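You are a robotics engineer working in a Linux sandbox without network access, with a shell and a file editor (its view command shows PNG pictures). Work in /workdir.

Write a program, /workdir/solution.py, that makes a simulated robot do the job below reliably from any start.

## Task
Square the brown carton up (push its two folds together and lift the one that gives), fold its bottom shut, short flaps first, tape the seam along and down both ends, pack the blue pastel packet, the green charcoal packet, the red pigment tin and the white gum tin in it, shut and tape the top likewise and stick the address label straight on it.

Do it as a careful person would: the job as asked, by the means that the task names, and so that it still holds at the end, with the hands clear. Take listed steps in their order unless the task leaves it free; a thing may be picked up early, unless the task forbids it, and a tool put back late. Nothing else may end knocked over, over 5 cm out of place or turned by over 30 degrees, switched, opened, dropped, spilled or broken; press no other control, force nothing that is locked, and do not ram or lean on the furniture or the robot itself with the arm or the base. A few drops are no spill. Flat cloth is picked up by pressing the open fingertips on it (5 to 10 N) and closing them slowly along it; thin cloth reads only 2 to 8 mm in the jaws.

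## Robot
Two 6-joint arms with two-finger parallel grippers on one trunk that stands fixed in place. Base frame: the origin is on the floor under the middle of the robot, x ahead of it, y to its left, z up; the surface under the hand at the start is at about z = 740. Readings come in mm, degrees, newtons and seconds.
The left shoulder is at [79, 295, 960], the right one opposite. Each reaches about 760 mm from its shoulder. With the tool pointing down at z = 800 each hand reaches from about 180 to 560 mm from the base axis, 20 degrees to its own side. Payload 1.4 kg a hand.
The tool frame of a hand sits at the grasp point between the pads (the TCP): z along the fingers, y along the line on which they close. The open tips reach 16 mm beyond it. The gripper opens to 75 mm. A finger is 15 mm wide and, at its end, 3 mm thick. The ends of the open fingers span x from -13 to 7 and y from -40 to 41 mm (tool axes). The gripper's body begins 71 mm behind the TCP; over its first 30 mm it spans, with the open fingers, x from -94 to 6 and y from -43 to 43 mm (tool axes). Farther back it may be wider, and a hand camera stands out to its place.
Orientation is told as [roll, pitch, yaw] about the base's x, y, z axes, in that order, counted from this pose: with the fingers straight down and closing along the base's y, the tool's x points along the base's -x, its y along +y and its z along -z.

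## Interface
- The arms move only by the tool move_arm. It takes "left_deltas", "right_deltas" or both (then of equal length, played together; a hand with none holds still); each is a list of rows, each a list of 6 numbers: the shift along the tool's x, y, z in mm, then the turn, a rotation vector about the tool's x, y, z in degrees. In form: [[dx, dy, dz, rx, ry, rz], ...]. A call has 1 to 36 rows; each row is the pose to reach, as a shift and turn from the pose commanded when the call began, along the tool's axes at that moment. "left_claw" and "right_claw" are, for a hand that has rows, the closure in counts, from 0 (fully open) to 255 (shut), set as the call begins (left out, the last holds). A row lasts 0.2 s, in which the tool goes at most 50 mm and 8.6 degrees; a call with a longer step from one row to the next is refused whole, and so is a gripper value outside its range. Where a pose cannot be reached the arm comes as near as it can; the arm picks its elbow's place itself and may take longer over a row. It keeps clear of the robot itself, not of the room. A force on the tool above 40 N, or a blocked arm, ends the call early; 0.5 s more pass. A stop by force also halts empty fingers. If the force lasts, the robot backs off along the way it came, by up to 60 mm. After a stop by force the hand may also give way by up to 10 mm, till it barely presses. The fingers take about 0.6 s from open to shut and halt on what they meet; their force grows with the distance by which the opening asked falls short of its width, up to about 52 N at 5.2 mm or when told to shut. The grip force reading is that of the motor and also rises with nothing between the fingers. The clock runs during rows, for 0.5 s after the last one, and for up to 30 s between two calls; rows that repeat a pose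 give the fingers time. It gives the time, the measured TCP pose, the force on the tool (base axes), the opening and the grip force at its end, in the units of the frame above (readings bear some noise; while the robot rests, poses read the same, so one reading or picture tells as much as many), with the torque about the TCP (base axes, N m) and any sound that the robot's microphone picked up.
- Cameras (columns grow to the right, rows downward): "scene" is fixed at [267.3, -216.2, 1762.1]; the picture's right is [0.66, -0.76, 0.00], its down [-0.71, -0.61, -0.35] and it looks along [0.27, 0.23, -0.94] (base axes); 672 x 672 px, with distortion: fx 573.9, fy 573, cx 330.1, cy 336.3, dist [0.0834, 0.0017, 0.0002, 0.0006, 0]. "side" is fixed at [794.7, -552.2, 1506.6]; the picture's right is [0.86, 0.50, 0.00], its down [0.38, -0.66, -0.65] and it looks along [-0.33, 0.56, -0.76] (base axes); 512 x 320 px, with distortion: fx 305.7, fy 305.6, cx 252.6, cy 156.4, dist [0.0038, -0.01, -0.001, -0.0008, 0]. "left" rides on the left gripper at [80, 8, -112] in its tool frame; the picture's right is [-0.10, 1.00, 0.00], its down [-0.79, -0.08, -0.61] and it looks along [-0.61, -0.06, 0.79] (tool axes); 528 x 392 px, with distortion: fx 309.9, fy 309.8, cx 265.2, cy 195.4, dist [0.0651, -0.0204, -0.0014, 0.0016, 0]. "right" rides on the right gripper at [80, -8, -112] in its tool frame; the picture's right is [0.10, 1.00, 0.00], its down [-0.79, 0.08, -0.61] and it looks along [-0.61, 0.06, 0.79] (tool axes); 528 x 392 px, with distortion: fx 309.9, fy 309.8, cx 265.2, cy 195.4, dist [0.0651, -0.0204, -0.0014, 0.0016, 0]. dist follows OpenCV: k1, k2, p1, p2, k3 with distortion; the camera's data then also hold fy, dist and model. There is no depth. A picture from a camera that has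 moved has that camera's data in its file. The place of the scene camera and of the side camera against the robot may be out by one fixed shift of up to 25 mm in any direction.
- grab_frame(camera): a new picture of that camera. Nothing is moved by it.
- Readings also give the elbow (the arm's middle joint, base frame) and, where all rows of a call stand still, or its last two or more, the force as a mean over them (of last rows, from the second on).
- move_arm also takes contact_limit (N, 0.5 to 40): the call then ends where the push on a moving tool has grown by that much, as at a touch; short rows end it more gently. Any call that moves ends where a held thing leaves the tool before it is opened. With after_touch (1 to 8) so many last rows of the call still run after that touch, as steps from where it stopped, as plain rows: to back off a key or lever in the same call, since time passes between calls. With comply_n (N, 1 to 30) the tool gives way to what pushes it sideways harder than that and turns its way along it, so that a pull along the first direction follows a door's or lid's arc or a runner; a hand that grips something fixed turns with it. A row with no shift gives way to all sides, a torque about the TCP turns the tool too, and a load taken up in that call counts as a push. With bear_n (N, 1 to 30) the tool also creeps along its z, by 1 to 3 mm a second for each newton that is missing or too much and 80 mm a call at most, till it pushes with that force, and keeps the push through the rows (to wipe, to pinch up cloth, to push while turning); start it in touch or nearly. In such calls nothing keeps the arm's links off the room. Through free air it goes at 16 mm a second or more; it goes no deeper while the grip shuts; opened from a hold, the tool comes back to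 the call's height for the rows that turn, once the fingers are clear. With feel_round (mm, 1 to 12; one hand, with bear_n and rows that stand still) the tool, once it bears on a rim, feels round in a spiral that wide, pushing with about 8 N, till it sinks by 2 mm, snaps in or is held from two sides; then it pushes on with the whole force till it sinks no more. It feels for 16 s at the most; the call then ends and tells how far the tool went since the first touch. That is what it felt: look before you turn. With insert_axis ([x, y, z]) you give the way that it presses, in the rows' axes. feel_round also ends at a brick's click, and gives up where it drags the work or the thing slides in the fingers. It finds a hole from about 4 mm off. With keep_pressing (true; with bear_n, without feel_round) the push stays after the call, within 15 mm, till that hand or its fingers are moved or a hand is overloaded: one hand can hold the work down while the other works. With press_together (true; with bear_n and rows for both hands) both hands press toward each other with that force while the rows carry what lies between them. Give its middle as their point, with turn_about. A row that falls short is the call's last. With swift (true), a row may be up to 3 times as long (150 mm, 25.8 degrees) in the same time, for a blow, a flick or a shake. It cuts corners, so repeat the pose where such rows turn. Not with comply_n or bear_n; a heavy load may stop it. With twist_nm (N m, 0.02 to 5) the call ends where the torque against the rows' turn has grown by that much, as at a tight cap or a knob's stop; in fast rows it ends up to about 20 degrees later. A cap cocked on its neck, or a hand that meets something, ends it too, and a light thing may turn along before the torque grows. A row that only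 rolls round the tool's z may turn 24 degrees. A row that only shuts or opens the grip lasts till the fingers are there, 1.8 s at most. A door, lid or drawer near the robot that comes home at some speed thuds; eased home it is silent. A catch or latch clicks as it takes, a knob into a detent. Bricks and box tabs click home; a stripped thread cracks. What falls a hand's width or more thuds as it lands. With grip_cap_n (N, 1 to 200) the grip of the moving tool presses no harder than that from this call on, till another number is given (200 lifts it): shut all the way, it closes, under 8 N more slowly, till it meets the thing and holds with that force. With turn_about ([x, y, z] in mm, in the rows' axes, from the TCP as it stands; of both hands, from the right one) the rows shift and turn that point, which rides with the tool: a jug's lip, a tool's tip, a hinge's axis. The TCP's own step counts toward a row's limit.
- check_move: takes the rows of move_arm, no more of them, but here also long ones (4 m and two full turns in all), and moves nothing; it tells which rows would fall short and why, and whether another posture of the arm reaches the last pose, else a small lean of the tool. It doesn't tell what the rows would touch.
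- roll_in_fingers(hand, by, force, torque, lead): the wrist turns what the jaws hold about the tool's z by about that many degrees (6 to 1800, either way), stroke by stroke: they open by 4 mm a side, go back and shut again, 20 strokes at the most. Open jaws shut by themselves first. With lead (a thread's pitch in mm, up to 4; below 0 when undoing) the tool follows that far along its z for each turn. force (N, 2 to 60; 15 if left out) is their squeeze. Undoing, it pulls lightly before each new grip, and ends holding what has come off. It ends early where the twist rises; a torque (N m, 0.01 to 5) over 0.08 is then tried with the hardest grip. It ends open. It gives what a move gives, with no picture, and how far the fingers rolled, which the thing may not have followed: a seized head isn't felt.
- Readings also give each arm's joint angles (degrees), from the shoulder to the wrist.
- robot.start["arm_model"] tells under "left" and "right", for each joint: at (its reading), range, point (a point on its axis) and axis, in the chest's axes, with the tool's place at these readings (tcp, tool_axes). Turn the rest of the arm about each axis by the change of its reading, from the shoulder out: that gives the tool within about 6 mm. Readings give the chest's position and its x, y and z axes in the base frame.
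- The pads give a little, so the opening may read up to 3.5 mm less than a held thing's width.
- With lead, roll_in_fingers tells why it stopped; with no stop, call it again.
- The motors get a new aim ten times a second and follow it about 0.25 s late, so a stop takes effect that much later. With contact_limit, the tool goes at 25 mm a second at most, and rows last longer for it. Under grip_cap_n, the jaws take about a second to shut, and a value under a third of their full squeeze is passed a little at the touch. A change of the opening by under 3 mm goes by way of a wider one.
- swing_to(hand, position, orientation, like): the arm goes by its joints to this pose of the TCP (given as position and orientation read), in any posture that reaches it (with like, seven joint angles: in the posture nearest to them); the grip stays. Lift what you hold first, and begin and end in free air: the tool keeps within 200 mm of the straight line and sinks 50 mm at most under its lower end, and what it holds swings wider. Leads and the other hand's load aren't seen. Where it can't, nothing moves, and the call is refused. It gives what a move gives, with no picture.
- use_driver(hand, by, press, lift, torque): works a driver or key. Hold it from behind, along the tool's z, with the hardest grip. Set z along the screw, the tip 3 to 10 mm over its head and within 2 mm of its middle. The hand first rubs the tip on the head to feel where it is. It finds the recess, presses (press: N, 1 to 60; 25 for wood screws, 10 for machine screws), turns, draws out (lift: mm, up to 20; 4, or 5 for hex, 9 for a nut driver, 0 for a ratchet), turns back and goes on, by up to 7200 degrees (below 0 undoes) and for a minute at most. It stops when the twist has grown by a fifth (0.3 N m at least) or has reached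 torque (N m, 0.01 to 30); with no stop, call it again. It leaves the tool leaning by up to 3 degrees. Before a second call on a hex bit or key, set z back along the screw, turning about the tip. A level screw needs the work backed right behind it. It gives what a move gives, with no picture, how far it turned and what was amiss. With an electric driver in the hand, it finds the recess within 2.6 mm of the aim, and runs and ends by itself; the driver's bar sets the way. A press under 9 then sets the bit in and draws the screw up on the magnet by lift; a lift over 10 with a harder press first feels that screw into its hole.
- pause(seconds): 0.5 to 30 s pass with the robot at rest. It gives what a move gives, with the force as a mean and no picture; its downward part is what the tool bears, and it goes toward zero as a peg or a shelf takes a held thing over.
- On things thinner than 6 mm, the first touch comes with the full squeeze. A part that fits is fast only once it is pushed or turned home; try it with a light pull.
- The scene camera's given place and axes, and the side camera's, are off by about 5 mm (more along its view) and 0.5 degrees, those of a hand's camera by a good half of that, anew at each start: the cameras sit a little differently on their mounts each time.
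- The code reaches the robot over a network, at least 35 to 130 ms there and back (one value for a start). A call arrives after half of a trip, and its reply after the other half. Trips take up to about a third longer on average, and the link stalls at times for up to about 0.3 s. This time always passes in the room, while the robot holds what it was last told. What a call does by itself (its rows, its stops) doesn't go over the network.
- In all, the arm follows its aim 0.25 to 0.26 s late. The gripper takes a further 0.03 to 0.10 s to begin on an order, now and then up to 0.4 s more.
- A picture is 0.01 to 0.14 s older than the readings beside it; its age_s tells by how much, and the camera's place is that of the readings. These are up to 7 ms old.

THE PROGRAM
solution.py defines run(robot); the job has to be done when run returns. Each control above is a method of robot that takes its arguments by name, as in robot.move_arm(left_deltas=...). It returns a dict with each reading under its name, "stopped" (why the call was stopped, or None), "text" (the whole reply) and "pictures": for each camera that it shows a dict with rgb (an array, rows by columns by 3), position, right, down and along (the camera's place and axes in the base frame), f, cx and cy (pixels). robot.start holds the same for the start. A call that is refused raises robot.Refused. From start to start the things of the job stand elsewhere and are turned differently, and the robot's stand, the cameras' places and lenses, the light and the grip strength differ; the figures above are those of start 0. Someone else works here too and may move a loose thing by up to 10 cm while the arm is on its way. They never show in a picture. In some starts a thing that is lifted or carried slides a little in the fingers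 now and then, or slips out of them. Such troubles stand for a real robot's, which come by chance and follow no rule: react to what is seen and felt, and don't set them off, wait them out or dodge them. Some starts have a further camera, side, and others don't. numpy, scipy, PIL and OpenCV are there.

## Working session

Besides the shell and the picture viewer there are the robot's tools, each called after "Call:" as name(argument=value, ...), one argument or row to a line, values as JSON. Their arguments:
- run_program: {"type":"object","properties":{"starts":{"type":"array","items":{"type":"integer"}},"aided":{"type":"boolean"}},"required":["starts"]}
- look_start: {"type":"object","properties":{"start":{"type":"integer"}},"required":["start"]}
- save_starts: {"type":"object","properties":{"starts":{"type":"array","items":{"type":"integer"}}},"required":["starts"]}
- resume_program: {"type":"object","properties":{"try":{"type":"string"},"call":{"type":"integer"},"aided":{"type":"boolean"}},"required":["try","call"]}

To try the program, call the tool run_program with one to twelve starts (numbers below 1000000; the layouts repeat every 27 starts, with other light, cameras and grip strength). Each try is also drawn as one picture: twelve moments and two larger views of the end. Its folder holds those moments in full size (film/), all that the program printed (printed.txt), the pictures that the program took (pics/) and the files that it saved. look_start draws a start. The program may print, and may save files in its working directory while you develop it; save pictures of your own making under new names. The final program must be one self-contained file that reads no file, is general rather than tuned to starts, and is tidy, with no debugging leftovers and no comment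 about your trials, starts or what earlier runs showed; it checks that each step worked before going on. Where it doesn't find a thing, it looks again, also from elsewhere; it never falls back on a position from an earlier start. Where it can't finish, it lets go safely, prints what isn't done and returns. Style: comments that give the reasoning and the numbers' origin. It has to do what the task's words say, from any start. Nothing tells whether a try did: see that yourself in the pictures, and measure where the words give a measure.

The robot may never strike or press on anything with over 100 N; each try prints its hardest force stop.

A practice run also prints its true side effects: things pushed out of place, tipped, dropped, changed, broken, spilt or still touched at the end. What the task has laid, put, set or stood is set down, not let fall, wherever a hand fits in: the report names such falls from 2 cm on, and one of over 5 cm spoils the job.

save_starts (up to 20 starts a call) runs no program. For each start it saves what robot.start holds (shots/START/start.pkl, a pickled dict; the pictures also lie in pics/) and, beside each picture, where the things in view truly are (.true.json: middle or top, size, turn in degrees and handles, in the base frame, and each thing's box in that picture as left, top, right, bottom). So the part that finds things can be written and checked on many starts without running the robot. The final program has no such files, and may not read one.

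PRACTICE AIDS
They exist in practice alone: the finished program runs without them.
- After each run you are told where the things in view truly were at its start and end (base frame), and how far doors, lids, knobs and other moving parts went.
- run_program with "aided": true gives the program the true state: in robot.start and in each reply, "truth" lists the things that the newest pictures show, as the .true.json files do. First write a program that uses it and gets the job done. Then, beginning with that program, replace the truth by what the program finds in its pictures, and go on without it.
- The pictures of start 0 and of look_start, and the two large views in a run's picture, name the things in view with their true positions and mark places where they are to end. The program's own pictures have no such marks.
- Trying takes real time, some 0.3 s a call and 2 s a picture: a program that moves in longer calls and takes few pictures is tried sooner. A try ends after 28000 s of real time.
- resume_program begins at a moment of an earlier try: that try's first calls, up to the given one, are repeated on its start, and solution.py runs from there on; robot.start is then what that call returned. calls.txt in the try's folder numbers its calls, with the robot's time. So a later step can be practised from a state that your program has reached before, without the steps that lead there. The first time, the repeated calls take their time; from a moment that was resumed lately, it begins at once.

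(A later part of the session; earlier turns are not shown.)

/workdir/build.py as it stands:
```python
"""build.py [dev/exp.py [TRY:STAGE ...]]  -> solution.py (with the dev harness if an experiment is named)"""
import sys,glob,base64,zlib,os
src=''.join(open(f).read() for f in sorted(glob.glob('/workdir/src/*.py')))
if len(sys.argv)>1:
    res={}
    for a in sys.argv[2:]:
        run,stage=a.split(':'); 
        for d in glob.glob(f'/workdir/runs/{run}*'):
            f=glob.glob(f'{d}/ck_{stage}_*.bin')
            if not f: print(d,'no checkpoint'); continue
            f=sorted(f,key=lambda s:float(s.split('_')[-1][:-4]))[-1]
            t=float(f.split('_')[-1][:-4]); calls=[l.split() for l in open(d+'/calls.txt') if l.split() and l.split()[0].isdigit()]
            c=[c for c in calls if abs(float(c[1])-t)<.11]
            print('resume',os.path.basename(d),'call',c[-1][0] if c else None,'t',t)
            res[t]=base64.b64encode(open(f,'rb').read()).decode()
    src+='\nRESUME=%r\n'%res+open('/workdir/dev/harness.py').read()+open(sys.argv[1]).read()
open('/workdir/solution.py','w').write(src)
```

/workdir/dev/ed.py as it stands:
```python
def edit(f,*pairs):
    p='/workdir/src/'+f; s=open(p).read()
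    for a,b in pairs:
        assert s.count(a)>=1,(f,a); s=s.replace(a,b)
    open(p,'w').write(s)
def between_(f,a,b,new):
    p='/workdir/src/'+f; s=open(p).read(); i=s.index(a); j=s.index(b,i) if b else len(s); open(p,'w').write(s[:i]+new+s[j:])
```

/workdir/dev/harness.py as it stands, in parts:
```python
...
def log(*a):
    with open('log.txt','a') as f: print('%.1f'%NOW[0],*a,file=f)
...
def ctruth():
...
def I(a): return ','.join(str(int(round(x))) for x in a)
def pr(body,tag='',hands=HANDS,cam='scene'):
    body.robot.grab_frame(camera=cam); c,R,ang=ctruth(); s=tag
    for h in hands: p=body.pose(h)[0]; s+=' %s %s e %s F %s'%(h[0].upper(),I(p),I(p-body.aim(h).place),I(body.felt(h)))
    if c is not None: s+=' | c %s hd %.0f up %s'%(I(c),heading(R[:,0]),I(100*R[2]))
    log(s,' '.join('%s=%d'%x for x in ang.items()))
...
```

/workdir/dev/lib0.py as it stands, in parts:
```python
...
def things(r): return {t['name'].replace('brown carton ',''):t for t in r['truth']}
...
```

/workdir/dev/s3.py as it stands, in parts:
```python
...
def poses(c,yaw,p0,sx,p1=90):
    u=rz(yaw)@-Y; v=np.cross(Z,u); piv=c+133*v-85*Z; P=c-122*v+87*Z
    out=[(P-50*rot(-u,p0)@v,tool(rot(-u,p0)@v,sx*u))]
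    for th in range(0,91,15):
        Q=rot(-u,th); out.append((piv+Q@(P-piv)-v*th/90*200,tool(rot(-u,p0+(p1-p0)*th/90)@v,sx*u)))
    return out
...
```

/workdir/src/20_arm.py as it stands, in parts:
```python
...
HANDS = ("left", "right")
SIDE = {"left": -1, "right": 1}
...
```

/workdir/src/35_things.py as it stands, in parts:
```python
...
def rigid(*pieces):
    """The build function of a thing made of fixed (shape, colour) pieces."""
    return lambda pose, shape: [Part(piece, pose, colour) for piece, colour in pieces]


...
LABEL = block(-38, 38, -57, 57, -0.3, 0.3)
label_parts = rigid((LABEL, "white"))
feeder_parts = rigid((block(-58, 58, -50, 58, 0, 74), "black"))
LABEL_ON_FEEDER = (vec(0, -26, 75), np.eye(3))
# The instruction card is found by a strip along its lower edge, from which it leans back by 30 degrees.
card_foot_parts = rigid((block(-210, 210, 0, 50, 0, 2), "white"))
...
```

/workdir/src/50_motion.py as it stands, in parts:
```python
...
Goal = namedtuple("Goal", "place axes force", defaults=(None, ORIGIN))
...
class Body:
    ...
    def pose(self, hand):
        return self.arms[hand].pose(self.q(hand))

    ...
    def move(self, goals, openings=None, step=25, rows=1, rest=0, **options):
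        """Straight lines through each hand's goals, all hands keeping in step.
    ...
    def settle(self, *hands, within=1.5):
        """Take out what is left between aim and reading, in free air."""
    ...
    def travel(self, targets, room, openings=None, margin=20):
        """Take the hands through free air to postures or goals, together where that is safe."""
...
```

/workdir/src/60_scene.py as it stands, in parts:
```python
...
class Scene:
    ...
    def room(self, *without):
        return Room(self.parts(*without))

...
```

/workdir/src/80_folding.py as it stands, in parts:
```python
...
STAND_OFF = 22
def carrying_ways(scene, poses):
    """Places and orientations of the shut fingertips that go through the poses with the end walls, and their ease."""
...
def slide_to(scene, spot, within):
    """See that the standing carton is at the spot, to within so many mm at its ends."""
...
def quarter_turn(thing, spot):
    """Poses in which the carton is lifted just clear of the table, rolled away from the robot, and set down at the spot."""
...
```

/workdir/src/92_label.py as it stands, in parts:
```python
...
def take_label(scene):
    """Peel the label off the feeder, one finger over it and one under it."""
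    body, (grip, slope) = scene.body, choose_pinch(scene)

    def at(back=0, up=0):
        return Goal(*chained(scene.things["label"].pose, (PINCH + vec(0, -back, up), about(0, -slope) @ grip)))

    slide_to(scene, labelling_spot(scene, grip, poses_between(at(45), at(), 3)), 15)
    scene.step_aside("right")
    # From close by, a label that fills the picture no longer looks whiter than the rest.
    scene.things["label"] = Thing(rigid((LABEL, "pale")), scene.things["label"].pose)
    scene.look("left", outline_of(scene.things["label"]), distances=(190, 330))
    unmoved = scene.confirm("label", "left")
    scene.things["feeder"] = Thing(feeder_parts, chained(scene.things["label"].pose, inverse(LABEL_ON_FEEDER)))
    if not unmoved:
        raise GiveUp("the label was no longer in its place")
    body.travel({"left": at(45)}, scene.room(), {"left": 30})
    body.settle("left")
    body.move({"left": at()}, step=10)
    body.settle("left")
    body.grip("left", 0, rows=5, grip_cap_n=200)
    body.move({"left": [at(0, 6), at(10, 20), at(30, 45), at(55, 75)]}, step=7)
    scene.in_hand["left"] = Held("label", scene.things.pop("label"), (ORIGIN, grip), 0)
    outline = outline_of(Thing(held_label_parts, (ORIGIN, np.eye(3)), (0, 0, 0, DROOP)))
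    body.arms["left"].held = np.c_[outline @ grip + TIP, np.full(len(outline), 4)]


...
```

```bash
cd /workdir; for k in 18 20 19; do echo "== $k"; awk '/checkpoint 06/{f=1} f' runs/064_start$k/log.txt | head -24 | cut -c1-210; done
```

```text
== 18
638.6 == checkpoint 06
638.6 tape the bottom | c 435,-58,876 hd -41 up 0,-100,0 bbf=90 fbf=90 lbf=98 rbf=101 rw=88
638.6 > carry_carton
665.1 fit 2 share 0.65 [409.8   3.8 876.5] -89.8 moved [ 9.8 -1.5  0. ] [87.5  0.   0.   0.   0.  90.  90.  90.  90. ]
665.1 > carry_carton 10
695.9 fit 2 share 0.00 [400.    5.2 828.4] -90.0 moved [0. 0. 0.] [87.5  0.   0.   0.   0.  90.  90.  90.  90. ]
700.3 fit 3 share 0.00 [400.    5.2 828.4] -90.0 moved [0. 0. 0.] [87.5  0.   0.   0.   0.  90.  90.  90.  90. ]
704.2 fit 4 share 0.00 [400.    5.2 828.4] -90.0 moved [0. 0. 0.] [87.5  0.   0.   0.   0.  90.  90.  90.  90. ]
708.9 fit 5 share 0.00 [400.    5.2 828.4] -90.0 moved [0. 0. 0.] [87.5  0.   0.   0.   0.  90.  90.  90.  90. ]
712.3 fit 6 share 0.00 [400.    5.2 828.4] -90.0 moved [0. 0. 0.] [87.5  0.   0.   0.   0.  90.  90.  90.  90. ]
712.3 > recover
719.7 > find_carton
731.7 fit 2 share 0.00 [400.    5.2 828.4] -90.0 moved [0. 0. 0.] [87.5  0.   0.   0.   0.  90.  90.  90.  90. ]
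731.7 fit 2 share 0.50 [500.   -5.4 828.4] -91.2 moved [38.   2.6  0. ] [92.5  0.   0.   0.   0.  82.5 90.  90.  90.1]
731.7 fit 2 share 0.48 [446.5  -1.3 876.5] -90.9 moved [36.7 -5.1  0. ] [92.1  0.   0.   0.   0.  90.4 69.5 94.3 86.2]
731.7 fit 2 share 0.48 [446.6  -1.6 876.5] -90.9 moved [32.6  6.4  0. ] [92.3  0.   0.   0.   0.  90.4 69.4 95.2 86.4]
731.7 fit 2 share 0.00 [400.    5.2 828.4] -90.0 moved [0. 0. 0.] [87.5  0.   0.   0.   0.  90.  90.  90.  90. ]
731.7 fit 2 share 0.50 [500.   -5.4 828.4] -91.2 moved [38.   2.6  0. ] [92.5  0.   0.   0.   0.  82.5 90.  90.  90.1]
748.5 fit 4 share 0.00 [400.    5.2 828.4] -90.0 moved [0. 0. 0.] [87.5  0.   0.   0.   0.  90.  90.  90.  90. ]
748.5 fit 4 share 0.42 [483.9   3.3 828.4] -90.7 moved [21.9 11.3  0. ] [ 83.2   0.    0.    0.    0.  128.3  90.   90.   91.4]
748.5 fit 4 share 0.60 [443.5  -0.8 876.5] -90.8 moved [33.8 -4.5  0. ] [ 91.7   0.    0.    0.    0.   90.6 122.9  90.7  96.3]
748.5 fit 4 share 0.50 [444.2   0.  876.5] -90.8 moved [30.2  4.   0. ] [92.   0.   0.   0.   0.  90.4 69.8 90.9 78.7]
748.5 fit 4 share 0.00 [400.    5.2 828.4] -90.0 moved [0. 0. 0.] [87.5  0.   0.   0.   0.  90.  90.  90.  90. ]
748.5 fit 4 share 0.42 [483.9   3.3 828.4] -90.7 moved [21.9 11.3  0. ] [ 83.2   0.    0.    0.    0.  128.3  90.   90.   91.4]
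== 20
478.1 == checkpoint 06
478.1 tape the bottom | c 436,-46,876 hd -40 up 0,-100,0 bbf=90 fbf=90 lbf=98 rbf=100 rw=88
478.1 > carry_carton
504.2 fit 2 share 0.58 [396.5  -8.9 876.5] -89.9 moved [ 6.5 -2.9  0. ] [87.6  0.   0.   0.   0.  90.  90.  90.  90. ]
504.2 > carry_carton 10
538.1 fit 2 share 0.00 [390.   -5.9 828.4] -90.0 moved [0. 0. 0.] [87.6  0.   0.   0.   0.  90.  90.  90.  90. ]
542.7 fit 3 share 0.00 [390.   -5.9 828.4] -90.0 moved [0. 0. 0.] [87.6  0.   0.   0.   0.  90.  90.  90.  90. ]
547.5 fit 4 share 0.00 [390.   -5.9 828.4] -90.0 moved [0. 0. 0.] [87.6  0.   0.   0.   0.  90.  90.  90.  90. ]
558.0 fit 5 share 0.00 [390.   -5.9 828.4] -90.0 moved [0. 0. 0.] [87.6  0.   0.   0.   0.  90.  90.  90.  90. ]
561.1 fit 6 share 0.00 [390.   -5.9 828.4] -90.0 moved [0. 0. 0.] [87.6  0.   0.   0.   0.  90.  90.  90.  90. ]
561.1 > recover
568.3 > find_carton
580.0 fit 2 share 0.70 [341.4  -1.6 828.4] -95.5 moved [-48.6   4.4   0. ] [ 88.    0.    0.    0.    0.  105.4  84.8  90.   90. ]
580.0 fit 2 share 0.70 [340.4  -1.3 828.4] -95.5 moved [-29.6  -1.3   0. ] [ 88.    0.    0.    0.    0.  105.5  83.4  90.   90. ]
580.0 fit 2 share 0.00 [396.5  -8.9 876.5] -89.9 moved [0. 0. 0.] [87.6  0.   0.   0.   0.  90.  90.  90.  90. ]
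580.0 fit 2 share 0.40 [298.   -3.5 876.5] -91.5 moved [-20.   -3.5   0. ] [ 89.7   0.    0.    0.    0.   90.1  90.   89.7 100.4]
580.0 fit 2 share 0.70 [341.4  -1.6 828.4] -95.5 moved [-48.6   4.4   0. ] [ 88.    0.    0.    0.    0.  105.4  84.8  90.   90. ]
580.0 fit 2 share 0.70 [340.4  -1.3 828.4] -95.5 moved [-29.6  -1.3   0. ] [ 88.    0.    0.    0.    0.  105.5  83.4  90.   90. ]
593.3 fit 4 share 0.73 [342.2  -1.4 828.4] -95.2 moved [-47.8   4.5   0. ] [ 88.1   0.    0.    0.    0.  135.3  84.5  90.3  90. ]
593.3 fit 4 share 0.72 [341.3  -1.3 828.4] -95.2 moved [-32.7  -1.3   0. ] [ 88.1   0.    0.    0.    0.  123.9  84.5  90.5  90. ]
593.3 fit 4 share 0.00 [396.5  -8.9 876.5] -89.9 moved [0. 0. 0.] [87.6  0.   0.   0.   0.  90.  90.  90.  90. ]
593.3 fit 4 share 0.39 [300.3  -9.7 876.5] -94.8 moved [-21.7  18.3   0. ] [ 85.9   0.    0.    0.    0.   74.5 113.8  80.   87.2]
593.3 fit 4 share 0.73 [342.2  -1.4 828.4] -95.2 moved [-47.8   4.5   0. ] [ 88.1   0.    0.    0.    0.  135.3  84.5  90.3  90. ]
593.3 fit 4 share 0.72 [341.3  -1.3 828.4] -95.2 moved [-32.7  -1.3   0. ] [ 88.1   0.    0.    0.    0.  123.9  84.5  90.5  90. ]
== 19
557.0 == checkpoint 06
557.0 tape the bottom | c 426,-60,876 hd -39 up 0,-100,0 bbf=90 fbf=90 lbf=99 rbf=99 rw=88
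557.0 > carry_carton
585.7 fit 2 share 0.62 [398.5   1.6 876.5] -90.1 moved [2.5 0.9 0. ] [88.3  0.   0.   0.   0.  90.  90.  90.  90. ]
585.7 > carry_carton 10
618.5 fit 2 share 0.00 [396.    0.7 828.5] -90.0 moved [0. 0. 0.] [88.3  0.   0.   0.   0.  90.  90.  90.  90. ]
623.3 fit 3 share 0.00 [396.    0.7 828.5] -90.0 moved [0. 0. 0.] [88.3  0.   0.   0.   0.  90.  90.  90.  90. ]
627.8 fit 4 share 0.00 [396.    0.7 828.5] -90.0 moved [0. 0. 0.] [88.3  0.   0.   0.   0.  90.  90.  90.  90. ]
632.0 fit 5 share 0.00 [396.    0.7 828.5] -90.0 moved [0. 0. 0.] [88.3  0.   0.   0.   0.  90.  90.  90.  90. ]
636.8 fit 6 share 0.00 [396.    0.7 828.5] -90.0 moved [0. 0. 0.] [88.3  0.   0.   0.   0.  90.  90.  90.  90. ]
636.8 > recover
644.3 > find_carton
656.0 fit 2 share 0.00 [396.    0.7 828.5] -90.0 moved [0. 0. 0.] [88.3  0.   0.   0.   0.  90.  90.  90.  90. ]
656.0 fit 2 share 0.00 [402.   80.  828.5] -82.0 moved [0. 0. 0.] [88.3  0.   0.   0.   0.  90.  90.  90.  90. ]
656.0 fit 2 share 0.00 [398.5   1.6 876.5] -90.1 moved [0. 0. 0.] [88.3  0.   0.   0.   0.  90.  90.  90.  90. ]
656.0 fit 2 share 0.00 [326.   60.  876.5] -82.1 moved [0. 0. 0.] [88.3  0.   0.   0.   0.  90.  90.  90.  90. ]
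656.0 fit 2 share 0.00 [396.    0.7 828.5] -90.0 moved [0. 0. 0.] [88.3  0.   0.   0.   0.  90.  90.  90.  90. ]
656.0 fit 2 share 0.00 [402.   80.  828.5] -82.0 moved [0. 0. 0.] [88.3  0.   0.   0.   0.  90.  90.  90.  90. ]
669.9 fit 4 share 0.00 [396.    0.7 828.5] -90.0 moved [0. 0. 0.] [88.3  0.   0.   0.   0.  90.  90.  90.  90. ]
669.9 fit 4 share 0.42 [301.6   5.  828.5] -82.6 moved [-32.4  21.    0. ] [85.7  0.   0.   0.   0.  93.8 90.  90.  87.6]
669.9 fit 4 share 0.00 [398.5   1.6 876.5] -90.1 moved [0. 0. 0.] [88.3  0.   0.   0.   0.  90.  90.  90.  90. ]
669.9 fit 4 share 0.35 [259.7  12.2 876.5] -83.2 moved [-22.3  28.2   0. ] [84.5  0.   0.   0.   0.  59.6 63.3 92.1 92.4]
669.9 fit 4 share 0.00 [396.    0.7 828.5] -90.0 moved [0. 0. 0.] [88.3  0.   0.   0.   0.  90.  90.  90.  90. ]
669.9 fit 4 share 0.42 [301.6   5.  828.5] -82.6 moved [-32.4  21.    0. ] [85.7  0.   0.   0.   0.  93.8 90.  90.  87.6]
```

```bash
cd /workdir; for k in 18 20 25; do echo "== $k"; t=$(grep 'checkpoint 06' runs/064_start$k/log.txt | cut -d' ' -f1); awk -v t=$t '$1>t && /carry_carton/' runs/064_start$k/moves.txt | head -24 | cut -c1-210; done; cat dev/pic.py
```

```text
== 18
648.1 travel<carry_carton L 324,31,863 e -1,-2,0 F 1,-2,-1 ft -1,0,3 o 0 lag 6; R 549,-158,864 e -3,3,1 F -2,-2,1 ft 1,0,2 o 0 lag 12;
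649.1 settle<carry_carton L 328,34,864 e 3,1,1 F -4,5,4 ft -1,1,-2 o 0 lag 9; R 549,-163,859 e -3,-1,-4 F 0,-1,-1 ft -7,3,0 o 0 lag 11;
650.1 settle<carry_carton L 323,35,860 e -2,2,-3 F -5,6,5 ft 3,-1,-2 o 0 lag 6; R 550,-162,864 e -2,0,1 F 1,0,2 ft 3,-1,-2 o 0 lag 28;
651.3 settle<carry_carton L 327,32,864 e 2,-1,1 F -3,3,4 ft -1,-1,-2 o 0 lag 20; R 552,-163,863 e 0,-1,0 F 1,1,-2 ft -8,2,0 o 0 lag 12;
653.7 carry_carton<slide_to L 347,13,873 e 5,-6,10 F 11,-11,-5 ft -7,6,1 o 0 lag 43; R 535,-145,862 e 0,3,-1 F -3,5,-2 ft 9,-6,-1 o 0 lag 25;
657.5 carry_carton<slide_to L 409,130,873 e 9,-3,10 F -1,-3,-3 ft -4,3,2 o 0 lag 9; R 405,-117,864 e 5,5,1 F -4,3,4 ft 3,-4,-3 o 0 lag 26;
659.9 carry_carton<slide_to L 402,155,865 e 2,0,2 F 0,2,0 ft -4,-3,0 o 0 lag 8; R 405,-143,862 e 5,2,-1 F -11,-7,8 ft 3,1,-4 o 0 lag 6;
669.0 travel<carry_carton L 356,151,863 e -3,-2,0 F 0,3,2 ft 0,1,2 o 0 lag 4; R 361,-144,865 e 0,2,2 F -2,-4,1 ft 1,0,1 o 0 lag 6;
670.0 settle<carry_carton L 361,153,866 e 2,0,3 F 1,1,1 ft -2,-1,2 o 0 lag 5; R 359,-146,863 e -2,0,0 F -2,-2,-1 ft 1,0,2 o 0 lag 9;
671.0 settle<carry_carton L 362,154,862 e 2,1,-1 F 0,2,-1 ft 0,1,3 o 0 lag 10; R 361,-146,863 e 1,0,0 F 1,2,0 ft -2,0,2 o 0 lag 4;
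672.0 settle<carry_carton L 357,153,863 e -2,0,0 F -1,2,0 ft 0,-1,2 o 0 lag 8; R 362,-147,861 e 2,-1,-2 F 1,2,-1 ft 0,2,-3 o 0 lag 9;
674.4 carry_carton<turn_over L 356,127,861 e -3,-4,-2 F 1,-11,-2 ft 0,7,2 o 0 lag 15; R 358,-119,864 e -2,5,1 F 0,8,-1 ft 2,-6,2 o 0 lag 13;
680.0 carry_carton<turn_over L 388,127,888 e 2,-6,10 F 1,-11,-5 ft -2,9,5 o 0 lag 22; R 387,-117,890 e 0,5,12 F 2,11,-3 ft -1,-10,3 o 0 lag 16;
682.4 carry_carton<turn_over L 388,157,873 e 1,2,-5 F -2,1,1 ft -4,-3,1 o 0 lag 6; R 386,-145,880 e 0,0,2 F -1,-2,0 ft -4,3,2 o 0 lag 7;
762.7 travel<carry_carton L 448,150,865 e 2,1,4 F 2,-3,-1 ft -4,-3,2 o 0 lag 6; R 438,-152,859 e -3,-2,-2 F 2,3,0 ft -1,0,1 o 0 lag 5;
763.7 settle<carry_carton L 443,150,857 e -3,1,-4 F 0,-2,-1 ft 3,2,-3 o 0 lag 8; R 440,-149,861 e -1,1,0 F 3,2,0 ft 2,-2,-2 o 0 lag 15;
764.7 settle<carry_carton L 448,149,862 e 3,0,1 F 1,-2,1 ft 0,0,-3 o 0 lag 16; R 444,-151,861 e 2,-1,0 F 0,-1,-1 ft 0,0,-2 o 0 lag 10;
765.9 settle<carry_carton L 444,149,858 e -1,0,-3 F -2,-1,0 ft 1,1,0 o 0 lag 11; R 441,-150,860 e -1,0,-1 F -2,-2,0 ft 3,-2,-3 o 0 lag 6;
768.4 carry_carton<slide_to L 442,120,864 e -4,-7,3 F -1,-5,2 ft 4,6,-2 o 0 lag 20; R 441,-122,863 e -1,7,2 F -4,2,2 ft 3,-6,-2 o 0 lag 15;
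770.8 carry_carton<slide_to L 398,129,863 e -2,-4,2 F -1,1,-1 ft 4,3,-2 o 0 lag 2; R 398,-115,863 e -2,8,2 F -4,1,2 ft 3,-4,-3 o 0 lag 12;
773.2 carry_carton<slide_to L 399,153,859 e -1,-1,-2 F -4,6,3 ft -4,-3,2 o 0 lag 7; R 399,-141,861 e -1,4,0 F -6,-6,2 ft -3,3,1 o 0 lag 8;
801.4 travel<carry_carton L 347,155,863 e -3,-1,2 F -2,-1,0 ft 0,0,1 o 0 lag 5; R 348,-142,862 e -1,0,1 F 2,2,-1 ft 0,0,2 o 0 lag 7;
802.4 settle<carry_carton L 348,156,859 e -2,0,-2 F 1,-2,-1 ft -2,0,0 o 0 lag 8;
803.4 settle<carry_carton L 349,156,862 e -1,0,1 F 3,-4,2 ft -2,-1,2 o 0 lag 2;
== 20
484.1 travel<carry_carton L 323,39,861 e -3,1,-2 F 4,-6,-5 ft 1,1,3 o 0 lag 4; R 558,-153,867 e 3,1,4 F 1,-1,1 ft -3,1,2 o 0 lag 5;
485.3 settle<carry_carton L 326,40,862 e 1,3,-1 F 5,-5,-6 ft -2,3,0 o 0 lag 3; R 554,-155,860 e -1,-1,-3 F 0,-1,0 ft 10,-2,-1 o 0 lag 11;
486.3 settle<carry_carton L 325,36,865 e 0,-1,2 F 6,-7,-6 ft -2,3,0 o 0 lag 13; R 552,-153,859 e -3,1,-3 F 0,-1,2 ft -4,2,0 o 0 lag 3;
487.3 settle<carry_carton L 327,36,866 e 2,-1,3 F 6,-7,-6 ft -2,3,0 o 0 lag 10; R 556,-154,867 e 1,0,4 F 0,0,1 ft -7,3,-1 o 0 lag 3;
489.7 carry_carton<slide_to L 345,20,869 e 3,-4,6 F 10,-10,-5 ft -7,5,0 o 0 lag 49; R 536,-138,865 e -2,2,2 F -3,6,1 ft 3,-3,-1 o 0 lag 35;
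493.7 carry_carton<slide_to L 394,115,869 e 4,-7,6 F -2,-3,2 ft -3,4,1 o 0 lag 15; R 392,-133,863 e 2,1,0 F 2,8,0 ft 2,-4,-3 o 0 lag 27;
496.1 carry_carton<slide_to L 391,143,861 e 1,0,-2 F 0,3,1 ft -4,-2,0 o 0 lag 7; R 390,-154,861 e 0,1,-2 F -8,-7,6 ft 2,2,-3 o 0 lag 7;
511.4 travel<carry_carton L 343,141,864 e -3,0,1 F 0,-3,1 ft 0,1,1 o 0 lag 7; R 345,-159,863 e -2,-1,0 F -1,-1,1 ft 1,-1,3 o 0 lag 4;
512.4 settle<carry_carton L 346,141,864 e -1,0,1 F 0,-3,1 ft -3,1,2 o 0 lag 3; R 349,-158,863 e 2,0,0 F 1,1,0 ft -2,-2,2 o 0 lag 5;
513.5 settle<carry_carton L 347,141,860 e 1,0,-3 F 0,-2,-1 ft 0,-1,-3 o 0 lag 8; R 343,-158,860 e -4,0,-3 F -1,-1,1 ft -1,1,1 o 0 lag 1;
514.5 settle<carry_carton L 343,140,865 e -4,-1,2 F -1,-1,1 ft 1,0,-3 o 0 lag 8; R 346,-158,861 e -1,1,-2 F 3,2,2 ft -1,0,-3 o 0 lag 13;
516.9 carry_carton<turn_over L 344,115,863 e -2,-4,0 F 1,-10,-1 ft 0,8,1 o 0 lag 13; R 345,-133,863 e -2,4,0 F 1,9,-1 ft 2,-7,-1 o 0 lag 16;
522.5 carry_carton<turn_over L 381,123,885 e 5,1,7 F 2,-8,-5 ft -5,6,7 o 0 lag 19; R 373,-124,893 e -4,9,15 F 1,9,-5 ft -1,-7,6 o 0 lag 24;
525.0 carry_carton<turn_over L 376,142,877 e -1,-2,-1 F -2,4,2 ft -3,-4,2 o 0 lag 6; R 377,-156,877 e 1,0,-2 F -2,-2,0 ft -5,3,2 o 0 lag 7;
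== 25
521.7 travel<carry_carton L 318,37,863 e -1,1,0 F 3,-3,-3 ft 2,0,2 o 0 lag 4; R 541,-157,862 e -1,5,-1 F -1,-1,2 ft -6,1,0 o 0 lag 3;
522.6 settle<carry_carton R 545,-161,871 e 2,1,8 F -1,-2,1 ft 8,-3,-1 o 0 lag 16;
523.7 settle<carry_carton L 317,38,861 e -1,2,-2 F 3,-3,-4 ft -2,2,0 o 0 lag 3; R 544,-162,866 e 1,0,3 F -1,-1,2 ft -3,2,1 o 0 lag 7;
524.8 settle<carry_carton L 318,34,863 e 0,-2,0 F 3,-4,-3 ft -2,2,0 o 0 lag 11; R 539,-161,857 e -3,1,-6 F 0,0,-1 ft -1,0,1 o 0 lag 10;
527.1 carry_carton<slide_to L 337,18,866 e 2,-4,3 F 10,-9,-5 ft -8,5,0 o 0 lag 52; R 523,-145,861 e -3,2,-2 F -4,6,1 ft 10,-6,-1 o 0 lag 36;
530.9 carry_carton<slide_to L 395,116,866 e 5,-6,3 F -3,-1,4 ft -3,2,0 o 0 lag 19; R 382,-133,855 e -8,1,-8 F 8,12,-4 ft 4,-5,-2 o 0 lag 23;
533.3 carry_carton<slide_to L 391,140,865 e 1,-3,2 F -1,1,1 ft -4,-1,0 o 0 lag 2; R 384,-158,854 e -6,-2,-9 F -6,-4,6 ft 4,2,-2 o 0 lag 6;
550.2 travel<carry_carton L 340,134,865 e 0,-3,2 F -2,2,0 ft 2,0,-2 o 0 lag 6; R 350,-158,863 e -5,4,0 F -1,-1,0 ft 1,-2,2 o 0 lag 4;
551.3 settle<carry_carton L 340,136,864 e 0,-1,1 F -1,3,1 ft -1,-1,-3 o 0 lag 7; R 354,-162,860 e -1,0,-3 F 0,-2,0 ft -1,2,-4 o 0 lag 14;
552.3 settle<carry_carton R 353,-162,864 e -1,0,1 F 0,-2,3 ft -1,1,-2 o 0 lag 13;
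553.2 settle<carry_carton L 344,137,863 e 4,0,0 F -1,2,-1 ft 0,1,2 o 0 lag 8; R 357,-163,862 e 3,-1,-1 F -1,-2,-1 ft 1,-1,1 o 0 lag 6;
555.6 carry_carton<turn_over L 339,111,862 e -2,-4,-1 F 1,-9,-1 ft 0,7,1 o 0 lag 10; R 352,-134,865 e -2,6,2 F 0,8,-1 ft 2,-7,2 o 0 lag 17;
561.1 carry_carton<turn_over L 374,122,879 e -3,0,1 F 2,-8,-2 ft -4,5,3 o 0 lag 11; R 378,-123,888 e 2,11,10 F 0,8,0 ft 0,-7,1 o 0 lag 13;
563.5 carry_carton<turn_over L 376,145,879 e -1,2,1 F -1,1,0 ft -3,-2,2 o 0 lag 8; R 378,-157,882 e 1,-1,3 F -1,-1,-1 ft -5,2,1 o 0 lag 7;
576.7 travel<carry_carton L 349,142,827 e -2,-3,-2 F 0,2,-2 ft 0,2,2 o 0 lag 8; R 350,-153,830 e -2,1,1 F -2,-3,1 ft 0,-1,1 o 0 lag 6;
577.7 settle<carry_carton L 352,143,830 e 1,-2,2 F -3,5,0 ft 1,-1,-2 o 0 lag 10; R 352,-154,826 e 1,0,-3 F 0,-2,-1 ft -1,2,-2 o 0 lag 10;
578.7 settle<carry_carton L 352,145,830 e 1,0,2 F -1,2,1 ft 0,-2,-3 o 0 lag 8; R 350,-154,829 e -2,0,0 F 1,-1,2 ft 0,2,-2 o 0 lag 11;
579.6 settle<carry_carton L 348,147,829 e -3,2,1 F 0,-1,1 ft 1,0,1 o 0 lag 9; R 352,-154,826 e 1,0,-2 F -1,-2,-1 ft 0,-2,2 o 0 lag 5;
582.0 carry_carton<turn_over L 347,121,826 e -4,-2,-2 F 3,-12,0 ft 0,7,3 o 0 lag 13; R 348,-126,828 e -4,6,-1 F 1,8,-1 ft 1,-8,2 o 0 lag 11;
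587.7 carry_carton<turn_over L 388,118,834 e -2,-3,4 F 4,-13,-3 ft -4,5,2 o 0 lag 13; R 386,-127,832 e -4,6,2 F 1,9,-3 ft -4,-5,5 o 0 lag 14;
590.0 carry_carton<turn_over L 388,146,834 e -2,3,4 F 0,-1,-2 ft -4,-3,1 o 0 lag 8; R 389,-157,830 e -1,-2,0 F -1,-1,0 ft -4,2,2 o 0 lag 6;
782.2 travel<carry_carton L 404,149,807 e 1,0,0 F -1,-1,1 ft -1,0,2 o 0 lag 6; R 384,-150,810 e -3,0,3 F 2,3,0 ft 0,-1,2 o 0 lag 7;
783.2 settle<carry_carton L 406,148,810 e 2,0,3 F -1,-1,0 ft -2,-1,1 o 0 lag 3; R 387,-151,804 e -1,0,-4 F 1,2,-1 ft -2,-1,2 o 0 lag 9;
784.3 settle<carry_carton L 401,148,807 e -2,0,0 F -2,0,-1 ft -1,1,1 o 0 lag 11; R 388,-150,807 e 1,0,0 F 1,2,2 ft 0,1,-3 o 0 lag 13;
import sys,glob,cv2,numpy as np,os
# pic.py RUN:t0:t1[:cams] ...  pictures between two times
ims=[]; W=int(os.environ.get('W',440))
if os.path.exists('/workdir/v/a.png'): os.remove('/workdir/v/a.png')
for a in sys.argv[1:]:
    r,t0,t1,*c=a.split(':'); d=glob.glob(f'/workdir/runs/{r}')[0]
    f=sorted([x for x in glob.glob(d+'/pics/*.png') if not x.split('/')[-1].startswith('000')],key=lambda x:int(x.split('/')[-1].split('_')[0]))
    T=[float(l.split()[1]) for l in open(d+'/calls.txt') if 'grab' in l][-len(f):]
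    for x,t in zip(f,T):
        if float(t0)<=t<=float(t1) and x.split('_')[-1][0] in (c[0] if c else 'lr'):
            i=cv2.imread(x); i=cv2.resize(i[:320] if 'scene' not in x else i[130:537],(W,W*320//528),interpolation=cv2.INTER_AREA); cv2.putText(i,'%.0f %s'%(t,x.split('_')[-1][0]),(3,14),0,.5,(0,255,255),1); ims.append(i)
ims=ims[:12]; c=min(1320//W,len(ims)); ims+=[0*ims[0]]*(-len(ims)%c); cv2.imwrite('/workdir/v/a.png',np.vstack([np.hstack(ims[i:i+c]) for i in range(0,len(ims),c)]))
```

```bash
cd /workdir; cat > /tmp/e4.py <<'EOF'
exec(open('/workdir/dev/ed.py').read())
edit('35_things.py',('label_parts = rigid((LABEL, "white"))\n','label_parts = rigid((LABEL, "white"))\n# From close by, a label that fills the picture no longer looks whiter than the rest.\nnear_label_parts = rigid((LABEL, "pale"))\n'))
edit('92_label.py',('    # From close by, a label that fills the picture no longer looks whiter than the rest.\n',''),('rigid((LABEL, "pale"))','near_label_parts'))
EOF
python /tmp/e4.py; cat > dev/x_turn.py <<'EOF'
def trace_carry(scene, poses, squeeze=6):
    body, thing = scene.body, scene.things["carton"]
    ways = carrying_ways(scene, poses)[0]
    log('axes',[ (h,I(100*(poses[0][1].T@ways[h][0][1])[:,2]),I(100*(poses[0][1].T@ways[h][0][1])[:,1])) for h in HANDS])
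    def at(k, gap=0, push=0):
        inward = {hand: -SIDE[hand] * poses[k][1][:, 0] for hand in HANDS}
        return {hand: Goal(ways[hand][k][0] - gap * inward[hand], ways[hand][k][1], push * inward[hand]) for hand in HANDS}
    def follow(*stages, **options):
        body.move({hand: [stage[hand] for stage in stages] for hand in HANDS}, **options)
        pr(body); c,R,_=ctruth()
        if c is not None: log('    tips on wall',[I((body.pose(h)[0]-c)@R) for h in HANDS],'roll %.0f'%np.degrees(np.arctan2(R[2,1],R[2,2])))
    body.travel(at(0, STAND_OFF), scene.room(), dict.fromkeys(HANDS, 0))
    body.settle(*HANDS)
    follow(at(0, 6), at(0), at(0, 0, squeeze), rows=3)
    for k in range(1, len(poses)): follow(at(k, 0, squeeze), step=10, rows=3)
    follow(at(-1), at(-1, 8), at(-1, STAND_OFF), rows=3)
def main(s):
    slide_to(s, s.packing_spot, 40)
    trace_carry(s, quarter_turn(s.things["carton"], s.packing_spot), 10)
EOF
python build.py dev/x_turn.py 064_start18:06 064_start20:06
```

```text
resume 064_start18 call 345 t 638.6
resume 064_start20 call 270 t 478.1
```

Call:
resume_program(
  try="064_start20",
  call=270,
  aided=true,
)

```text
start 20: the program ran to its end; ended at 531 s after 36 calls; force stops 0; side effects: none; picture: runs/065_start20/film.png
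truly, at the start (base frame, mm): brown carton middle [484.0, -85.0, 742.0], turned -100.0 degrees; blue pastel packet middle [449.0, 238.0, 752.0], turned 94.0 degrees; brown carton inside top [440.0, -77.0, 828.0], turned -100.0 degrees; green charcoal packet middle [341.0, 206.0, 751.0], turned -136.0 degrees; red pigment tin middle [605.0, 291.0, 761.0], turned -144.0 degrees; white gum tin middle [546.0, 99.0, 758.0], turned -123.0 degrees; address label middle [680.0, 96.0, 815.0], turned -76.0 degrees; brown carton front bottom flap middle [392.0, -68.0, 742.0], turned to 0.0 degrees (shut 90.0, open 0.0); brown carton left bottom flap middle [402.0, -35.0, 749.0], turned to 0.0 degrees (shut 90.0, open 0.0); brown carton back bottom flap middle [362.0, -236.0, 752.0], turned to 0.0 degrees (shut 90.0, open 0.0); brown carton left wall middle [490.0, -50.0, 749.0], turned to 2.0 degrees (shut 90.0, open 0.0); brown carton right bottom flap middle [359.0, -271.0, 745.0], turned to -0.0 degrees (shut 90.0, open 0.0); brown carton back wall middle [454.0, -252.0, 752.0], turned to 178.0 degrees (shut 90.0, open 0.0); brown carton right wall middle [448.0, -287.0, 745.0], turned to 2.0 degrees (shut 90.0, open 0.0); brown carton left top flap middle [579.0, -66.0, 749.0], turned to 0.0 degrees (shut 90.0, open 0.0); brown carton front top flap middle [576.0, -102.0, 742.0], turned to 0.0 degrees (shut 90.0, open 0.0)
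truly, at the end (base frame, mm): brown carton middle [375.0, 6.0, 915.0], turned -90.0 degrees; blue pastel packet middle [449.0, 238.0, 752.0], turned 94.0 degrees; brown carton inside top [419.0, 6.0, 829.0], turned -90.0 degrees; green charcoal packet middle [341.0, 206.0, 751.0], turned -136.0 degrees; red pigment tin middle [313.0, 490.0, 761.0], turned -54.0 degrees; white gum tin middle [444.0, 488.0, 758.0], turned -64.0 degrees; address label middle [680.0, 96.0, 815.0], turned -76.0 degrees; brown carton left wall middle [374.0, 125.0, 828.0], turned to 87.7 degrees (shut 90.0, open 0.0); brown carton right wall middle [375.0, -119.0, 828.0], turned to 87.7 degrees (shut 90.0, open 0.0); brown carton left top flap middle [284.0, 124.0, 828.0], turned to 0.8 degrees (shut 90.0, open 0.0); brown carton right bottom flap middle [416.0, -76.0, 827.0], turned to 97.4 degrees (shut 90.0, open 0.0); brown carton left bottom flap middle [417.0, 82.0, 830.0], turned to 95.5 degrees (shut 90.0, open 0.0); brown carton right top flap middle [285.0, -119.0, 829.0], turned to -0.0 degrees (shut 90.0, open 0.0); brown carton front bottom flap middle [425.0, 6.0, 872.0], turned to 90.4 degrees (shut 90.0, open 0.0); brown carton front top flap middle [281.0, 6.0, 915.0], turned to 0.6 degrees (shut 90.0, open 0.0); brown carton back bottom flap middle [425.0, 0.0, 785.0], turned to 90.4 degrees (shut 90.0, open 0.0)
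truly, parts that move: brown carton front bottom flap turns from 90 (shut) to 0 (open) degrees: 0 at the start, -2.3 to 90.4 on the way, 90.4 at the end; brown carton left bottom flap turns from 90 (shut) to 0 (open) degrees: 0 at the start, 0 to 161.5 on the way, 95.5 at the end; brown carton back bottom flap turns from 90 (shut) to 0 (open) degrees: 0 at the start, -22.8 to 90.5 on the way, 90.4 at the end; brown carton left wall turns from 90 (shut) to 0 (open) degrees: 2 at the start, 2 to 135 on the way, 87.7 at the end; brown carton right bottom flap turns from 90 (shut) to 0 (open) degrees: -0 at the start, -0 to 164.9 on the way, 97.4 at the end; brown carton back wall turns from 90 (shut) to 0 (open) degrees: 178 at the start, 45 to 178 on the way, 92.3 at the end; brown carton right wall turns from 90 (shut) to 0 (open) degrees: 2 at the start, 2 to 135 on the way, 87.7 at the end; brown carton left top flap turns from 90 (shut) to 0 (open) degrees: 0 at the start, 0 to 0.9 on the way, 0.8 at the end
```

```bash
cd /workdir; cut -c1-200 runs/065*/log.txt
```

```text
504.2 fit 2 share 0.58 [397.3  -9.3 876.5] -90.5 moved [ 7.3 -3.4  0. ] [87.6  0.   0.   0.   0.  90.  90.  90.  90. ]
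504.2 axes [('left', '96,22,-19', '-5,-50,-86'), ('right', '-94,29,-16', '-32,-93,20')]
516.9  L 345,115,864 e -3,-4,1 F 0,-11,-1 R 346,-133,866 e 0,3,3 F 0,9,-2 | c 390,0,877 hd -89 up 0,-100,0 bbf=90 fbf=90 lbf=98 lw=88 rbf=100 rw=88
516.9     tips on wall ['-116,13,-43', '132,10,-45'] roll -90
518.2  L 345,114,881 e -3,-4,-2 F -1,-9,-2 R 347,-133,882 e 1,3,-1 F 0,9,0 | c 390,0,886 hd -89 up 0,-99,-12 bbf=90 fbf=90 lbf=98 lw=88 rbf=100 rw=88
518.2     tips on wall ['-115,10,-42', '132,10,-44'] roll -97
519.7  L 345,116,914 e -1,-3,0 F -3,-1,-1 R 347,-133,914 e 3,3,-1 F -1,8,0 | c 386,0,901 hd -89 up 0,-89,-45 bbf=90 fbf=90 lbf=98 lw=88 rbf=100 rw=88
519.7     tips on wall ['-116,5,-40', '132,8,-43'] roll -117
521.0  L 345,116,931 e -1,-3,-4 F -4,0,0 R 347,-133,936 e 3,3,1 F -2,8,-2 | c 353,-2,891 hd -88 up 4,-20,-98 bbf=90 fbf=90 lbf=97 lw=88 rbf=98 rw=88
521.0     tips on wall ['-117,-5,-45', '132,3,-41'] roll -168
522.3  L 348,117,941 e -1,-3,-4 F -4,0,1 R 349,-132,944 e 1,3,-1 F -2,7,-1 | c 346,-1,898 hd -88 up 3,4,-100 bbf=90 fbf=90 lbf=96 lw=88 rbf=98 rw=88
522.3     tips on wall ['-116,-5,-46', '132,3,-42'] roll 177
523.9  L 353,118,937 e -3,-3,-4 F -1,-3,0 R 355,-131,939 e 0,4,-2 F -2,7,0 | c 349,1,893 hd -88 up 2,13,-99 bbf=90 fbf=90 lbf=96 lw=88 rbf=98 rw=88
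523.9     tips on wall ['-116,-3,-47', '132,4,-43'] roll 173
525.2  L 361,119,922 e -4,-2,-4 F -1,-3,1 R 364,-130,924 e -1,4,-2 F -2,7,0 | c 358,1,876 hd -88 up 2,11,-99 bbf=90 fbf=90 lbf=96 lw=88 rbf=98 rw=88
525.2     tips on wall ['-116,-2,-48', '133,5,-45'] roll 173
526.5  L 372,119,893 e -4,-3,-5 F -1,-3,2 R 374,-130,896 e -2,4,-3 F -2,7,1 | c 368,3,846 hd -88 up 1,14,-99 bbf=90 fbf=90 lbf=96 lw=88 rbf=97 rw=88
526.5     tips on wall ['-116,-1,-48', '133,5,-48'] roll 172
527.9  L 375,120,880 e -2,-2,1 F 2,-5,-3 R 372,-129,883 e -5,4,5 F 2,10,-3 | c 371,3,833 hd -89 up 1,9,-100 bbf=90 fbf=90 lbf=96 lw=88 rbf=97 rw=88
527.9     tips on wall ['-116,-1,-48', '133,5,-49'] roll 175
530.4  L 375,142,876 e -2,-1,-3 F -2,4,2 R 378,-157,881 e 2,-2,3 F -1,-1,0 | c 375,3,828 hd -90 up 1,0,-100 bbf=90 fbf=90 lbf=96 lw=88 rbf=97 rw=88
530.4     tips on wall ['-139,0,-49', '161,-4,-51'] roll -180
```

```bash
cd /workdir; python - <<'EOF'
s=open('dev/x_turn.py').read()
s=s.replace("    for k in range(1, len(poses)): follow(at(k, 0, squeeze), step=10, rows=3)\n","""    for ks in CUTS: follow(*[at(k, 0, squeeze) for k in ks], step=10, rows=3)
""")+"CUTS=[(1,2,3,4),(5,),(6,7,8)]\n"
open('dev/x_turn.py','w').write(s)
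EOF
python build.py dev/x_turn.py 064_start20:06
```

```text
resume 064_start20 call 270 t 478.1
```

Call:
resume_program(
  try="064_start20",
  call=270,
  aided=true,
)

```text
start 20: the program ran to its end; ended at 527 s after 26 calls; force stops 0; side effects: none; picture: runs/066_start20/film.png
truly, at the start (base frame, mm): brown carton middle [484.0, -85.0, 742.0], turned -100.0 degrees; blue pastel packet middle [449.0, 238.0, 752.0], turned 94.0 degrees; brown carton inside top [440.0, -77.0, 828.0], turned -100.0 degrees; green charcoal packet middle [341.0, 206.0, 751.0], turned -136.0 degrees; red pigment tin middle [605.0, 291.0, 761.0], turned -144.0 degrees; white gum tin middle [546.0, 99.0, 758.0], turned -123.0 degrees; address label middle [680.0, 96.0, 815.0], turned -76.0 degrees; brown carton front bottom flap middle [392.0, -68.0, 742.0], turned to 0.0 degrees (shut 90.0, open 0.0); brown carton left bottom flap middle [402.0, -35.0, 749.0], turned to 0.0 degrees (shut 90.0, open 0.0); brown carton back bottom flap middle [362.0, -236.0, 752.0], turned to 0.0 degrees (shut 90.0, open 0.0); brown carton left wall middle [490.0, -50.0, 749.0], turned to 2.0 degrees (shut 90.0, open 0.0); brown carton right bottom flap middle [359.0, -271.0, 745.0], turned to -0.0 degrees (shut 90.0, open 0.0); brown carton back wall middle [454.0, -252.0, 752.0], turned to 178.0 degrees (shut 90.0, open 0.0); brown carton right wall middle [448.0, -287.0, 745.0], turned to 2.0 degrees (shut 90.0, open 0.0); brown carton left top flap middle [579.0, -66.0, 749.0], turned to 0.0 degrees (shut 90.0, open 0.0); brown carton front top flap middle [576.0, -102.0, 742.0], turned to 0.0 degrees (shut 90.0, open 0.0)
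truly, at the end (base frame, mm): brown carton middle [367.0, 6.0, 915.0], turned -92.0 degrees; blue pastel packet middle [449.0, 238.0, 752.0], turned 94.0 degrees; green charcoal packet middle [341.0, 206.0, 751.0], turned -136.0 degrees; red pigment tin middle [313.0, 490.0, 761.0], turned -54.0 degrees; white gum tin middle [444.0, 488.0, 758.0], turned -64.0 degrees; address label middle [680.0, 96.0, 815.0], turned -76.0 degrees; brown carton left wall middle [372.0, 125.0, 828.0], turned to 87.7 degrees (shut 90.0, open 0.0); brown carton right wall middle [363.0, -119.0, 828.0], turned to 87.7 degrees (shut 90.0, open 0.0); brown carton right bottom flap middle [406.0, -78.0, 827.0], turned to 97.2 degrees (shut 90.0, open 0.0); brown carton left top flap middle [282.0, 127.0, 828.0], turned to 0.8 degrees (shut 90.0, open 0.0); brown carton left bottom flap middle [413.0, 80.0, 830.0], turned to 95.6 degrees (shut 90.0, open 0.0); brown carton right top flap middle [273.0, -116.0, 829.0], turned to -0.0 degrees (shut 90.0, open 0.0); brown carton front bottom flap middle [418.0, 4.0, 872.0], turned to 90.4 degrees (shut 90.0, open 0.0); brown carton front top flap middle [274.0, 10.0, 915.0], turned to 0.7 degrees (shut 90.0, open 0.0); brown carton back bottom flap middle [418.0, -2.0, 785.0], turned to 90.4 degrees (shut 90.0, open 0.0); brown carton back wall middle [367.0, 0.0, 742.0], turned to 92.3 degrees (shut 90.0, open 0.0)
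truly, parts that move: brown carton front bottom flap turns from 90 (shut) to 0 (open) degrees: 0 at the start, 0 to 90.4 on the way, 90.4 at the end; brown carton left bottom flap turns from 90 (shut) to 0 (open) degrees: 0 at the start, 0 to 97.8 on the way, 95.6 at the end; brown carton back bottom flap turns from 90 (shut) to 0 (open) degrees: 0 at the start, 0 to 90.5 on the way, 90.4 at the end; brown carton left wall turns from 90 (shut) to 0 (open) degrees: 2 at the start, 2 to 87.7 on the way, 87.7 at the end; brown carton right bottom flap turns from 90 (shut) to 0 (open) degrees: -0 at the start, -0 to 99.6 on the way, 97.2 at the end; brown carton back wall turns from 90 (shut) to 0 (open) degrees: 178 at the start, 92.3 to 178 on the way, 92.3 at the end; brown carton right wall turns from 90 (shut) to 0 (open) degrees: 2 at the start, 2 to 87.7 on the way, 87.7 at the end; brown carton left top flap turns from 90 (shut) to 0 (open) degrees: 0 at the start, 0 to 0.8 on the way, 0.8 at the end
```

```bash
cd /workdir; cut -c1-200 runs/066*/log.txt
```

```text
504.1 fit 2 share 0.59 [398.1  -9.6 876.5] -90.7 moved [ 8.1 -3.7  0. ] [87.6  0.   0.   0.   0.  90.  90.  90.  90. ]
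504.1 axes [('left', '96,22,-19', '-5,-50,-86'), ('right', '-94,29,-16', '-32,-93,20')]
517.0  L 346,114,863 e -4,-4,0 F 0,-10,-1 R 346,-134,863 e 0,2,1 F 1,11,-1 | c 390,-1,877 hd -89 up 0,-100,0 bbf=90 fbf=90 lbf=98 lw=88 rbf=100 rw=88
517.0     tips on wall ['-116,14,-42', '132,13,-45'] roll -90
520.3  L 348,116,942 e -2,-4,-3 F -5,1,1 R 350,-133,943 e 2,2,-2 F -2,8,-1 | c 349,-1,898 hd -87 up 2,2,-100 bbf=90 fbf=90 lbf=96 lw=88 rbf=98 rw=88
520.3     tips on wall ['-116,-3,-46', '132,6,-42'] roll 179
521.6  L 354,117,937 e -2,-4,-4 F -3,0,1 R 355,-132,937 e -1,2,-4 F -1,8,0 | c 350,0,892 hd -88 up 1,13,-99 bbf=90 fbf=90 lbf=96 lw=88 rbf=98 rw=88
521.6     tips on wall ['-117,-3,-47', '132,6,-43'] roll 172
524.1  L 376,119,883 e -1,-3,4 F 2,-5,-4 R 373,-129,886 e -4,4,8 F 1,10,-3 | c 368,3,837 hd -89 up 1,21,-98 bbf=90 fbf=90 lbf=96 lw=88 rbf=97 rw=88
524.1     tips on wall ['-115,0,-48', '132,8,-48'] roll 168
526.7  L 375,143,876 e -2,0,-2 F -2,3,1 R 377,-157,881 e 1,-1,2 F -1,-1,0 | c 368,3,828 hd -92 up 1,0,-100 bbf=90 fbf=90 lbf=96 lw=88 rbf=97 rw=88
526.7     tips on wall ['-140,-2,-49', '160,-16,-51'] roll -180
```

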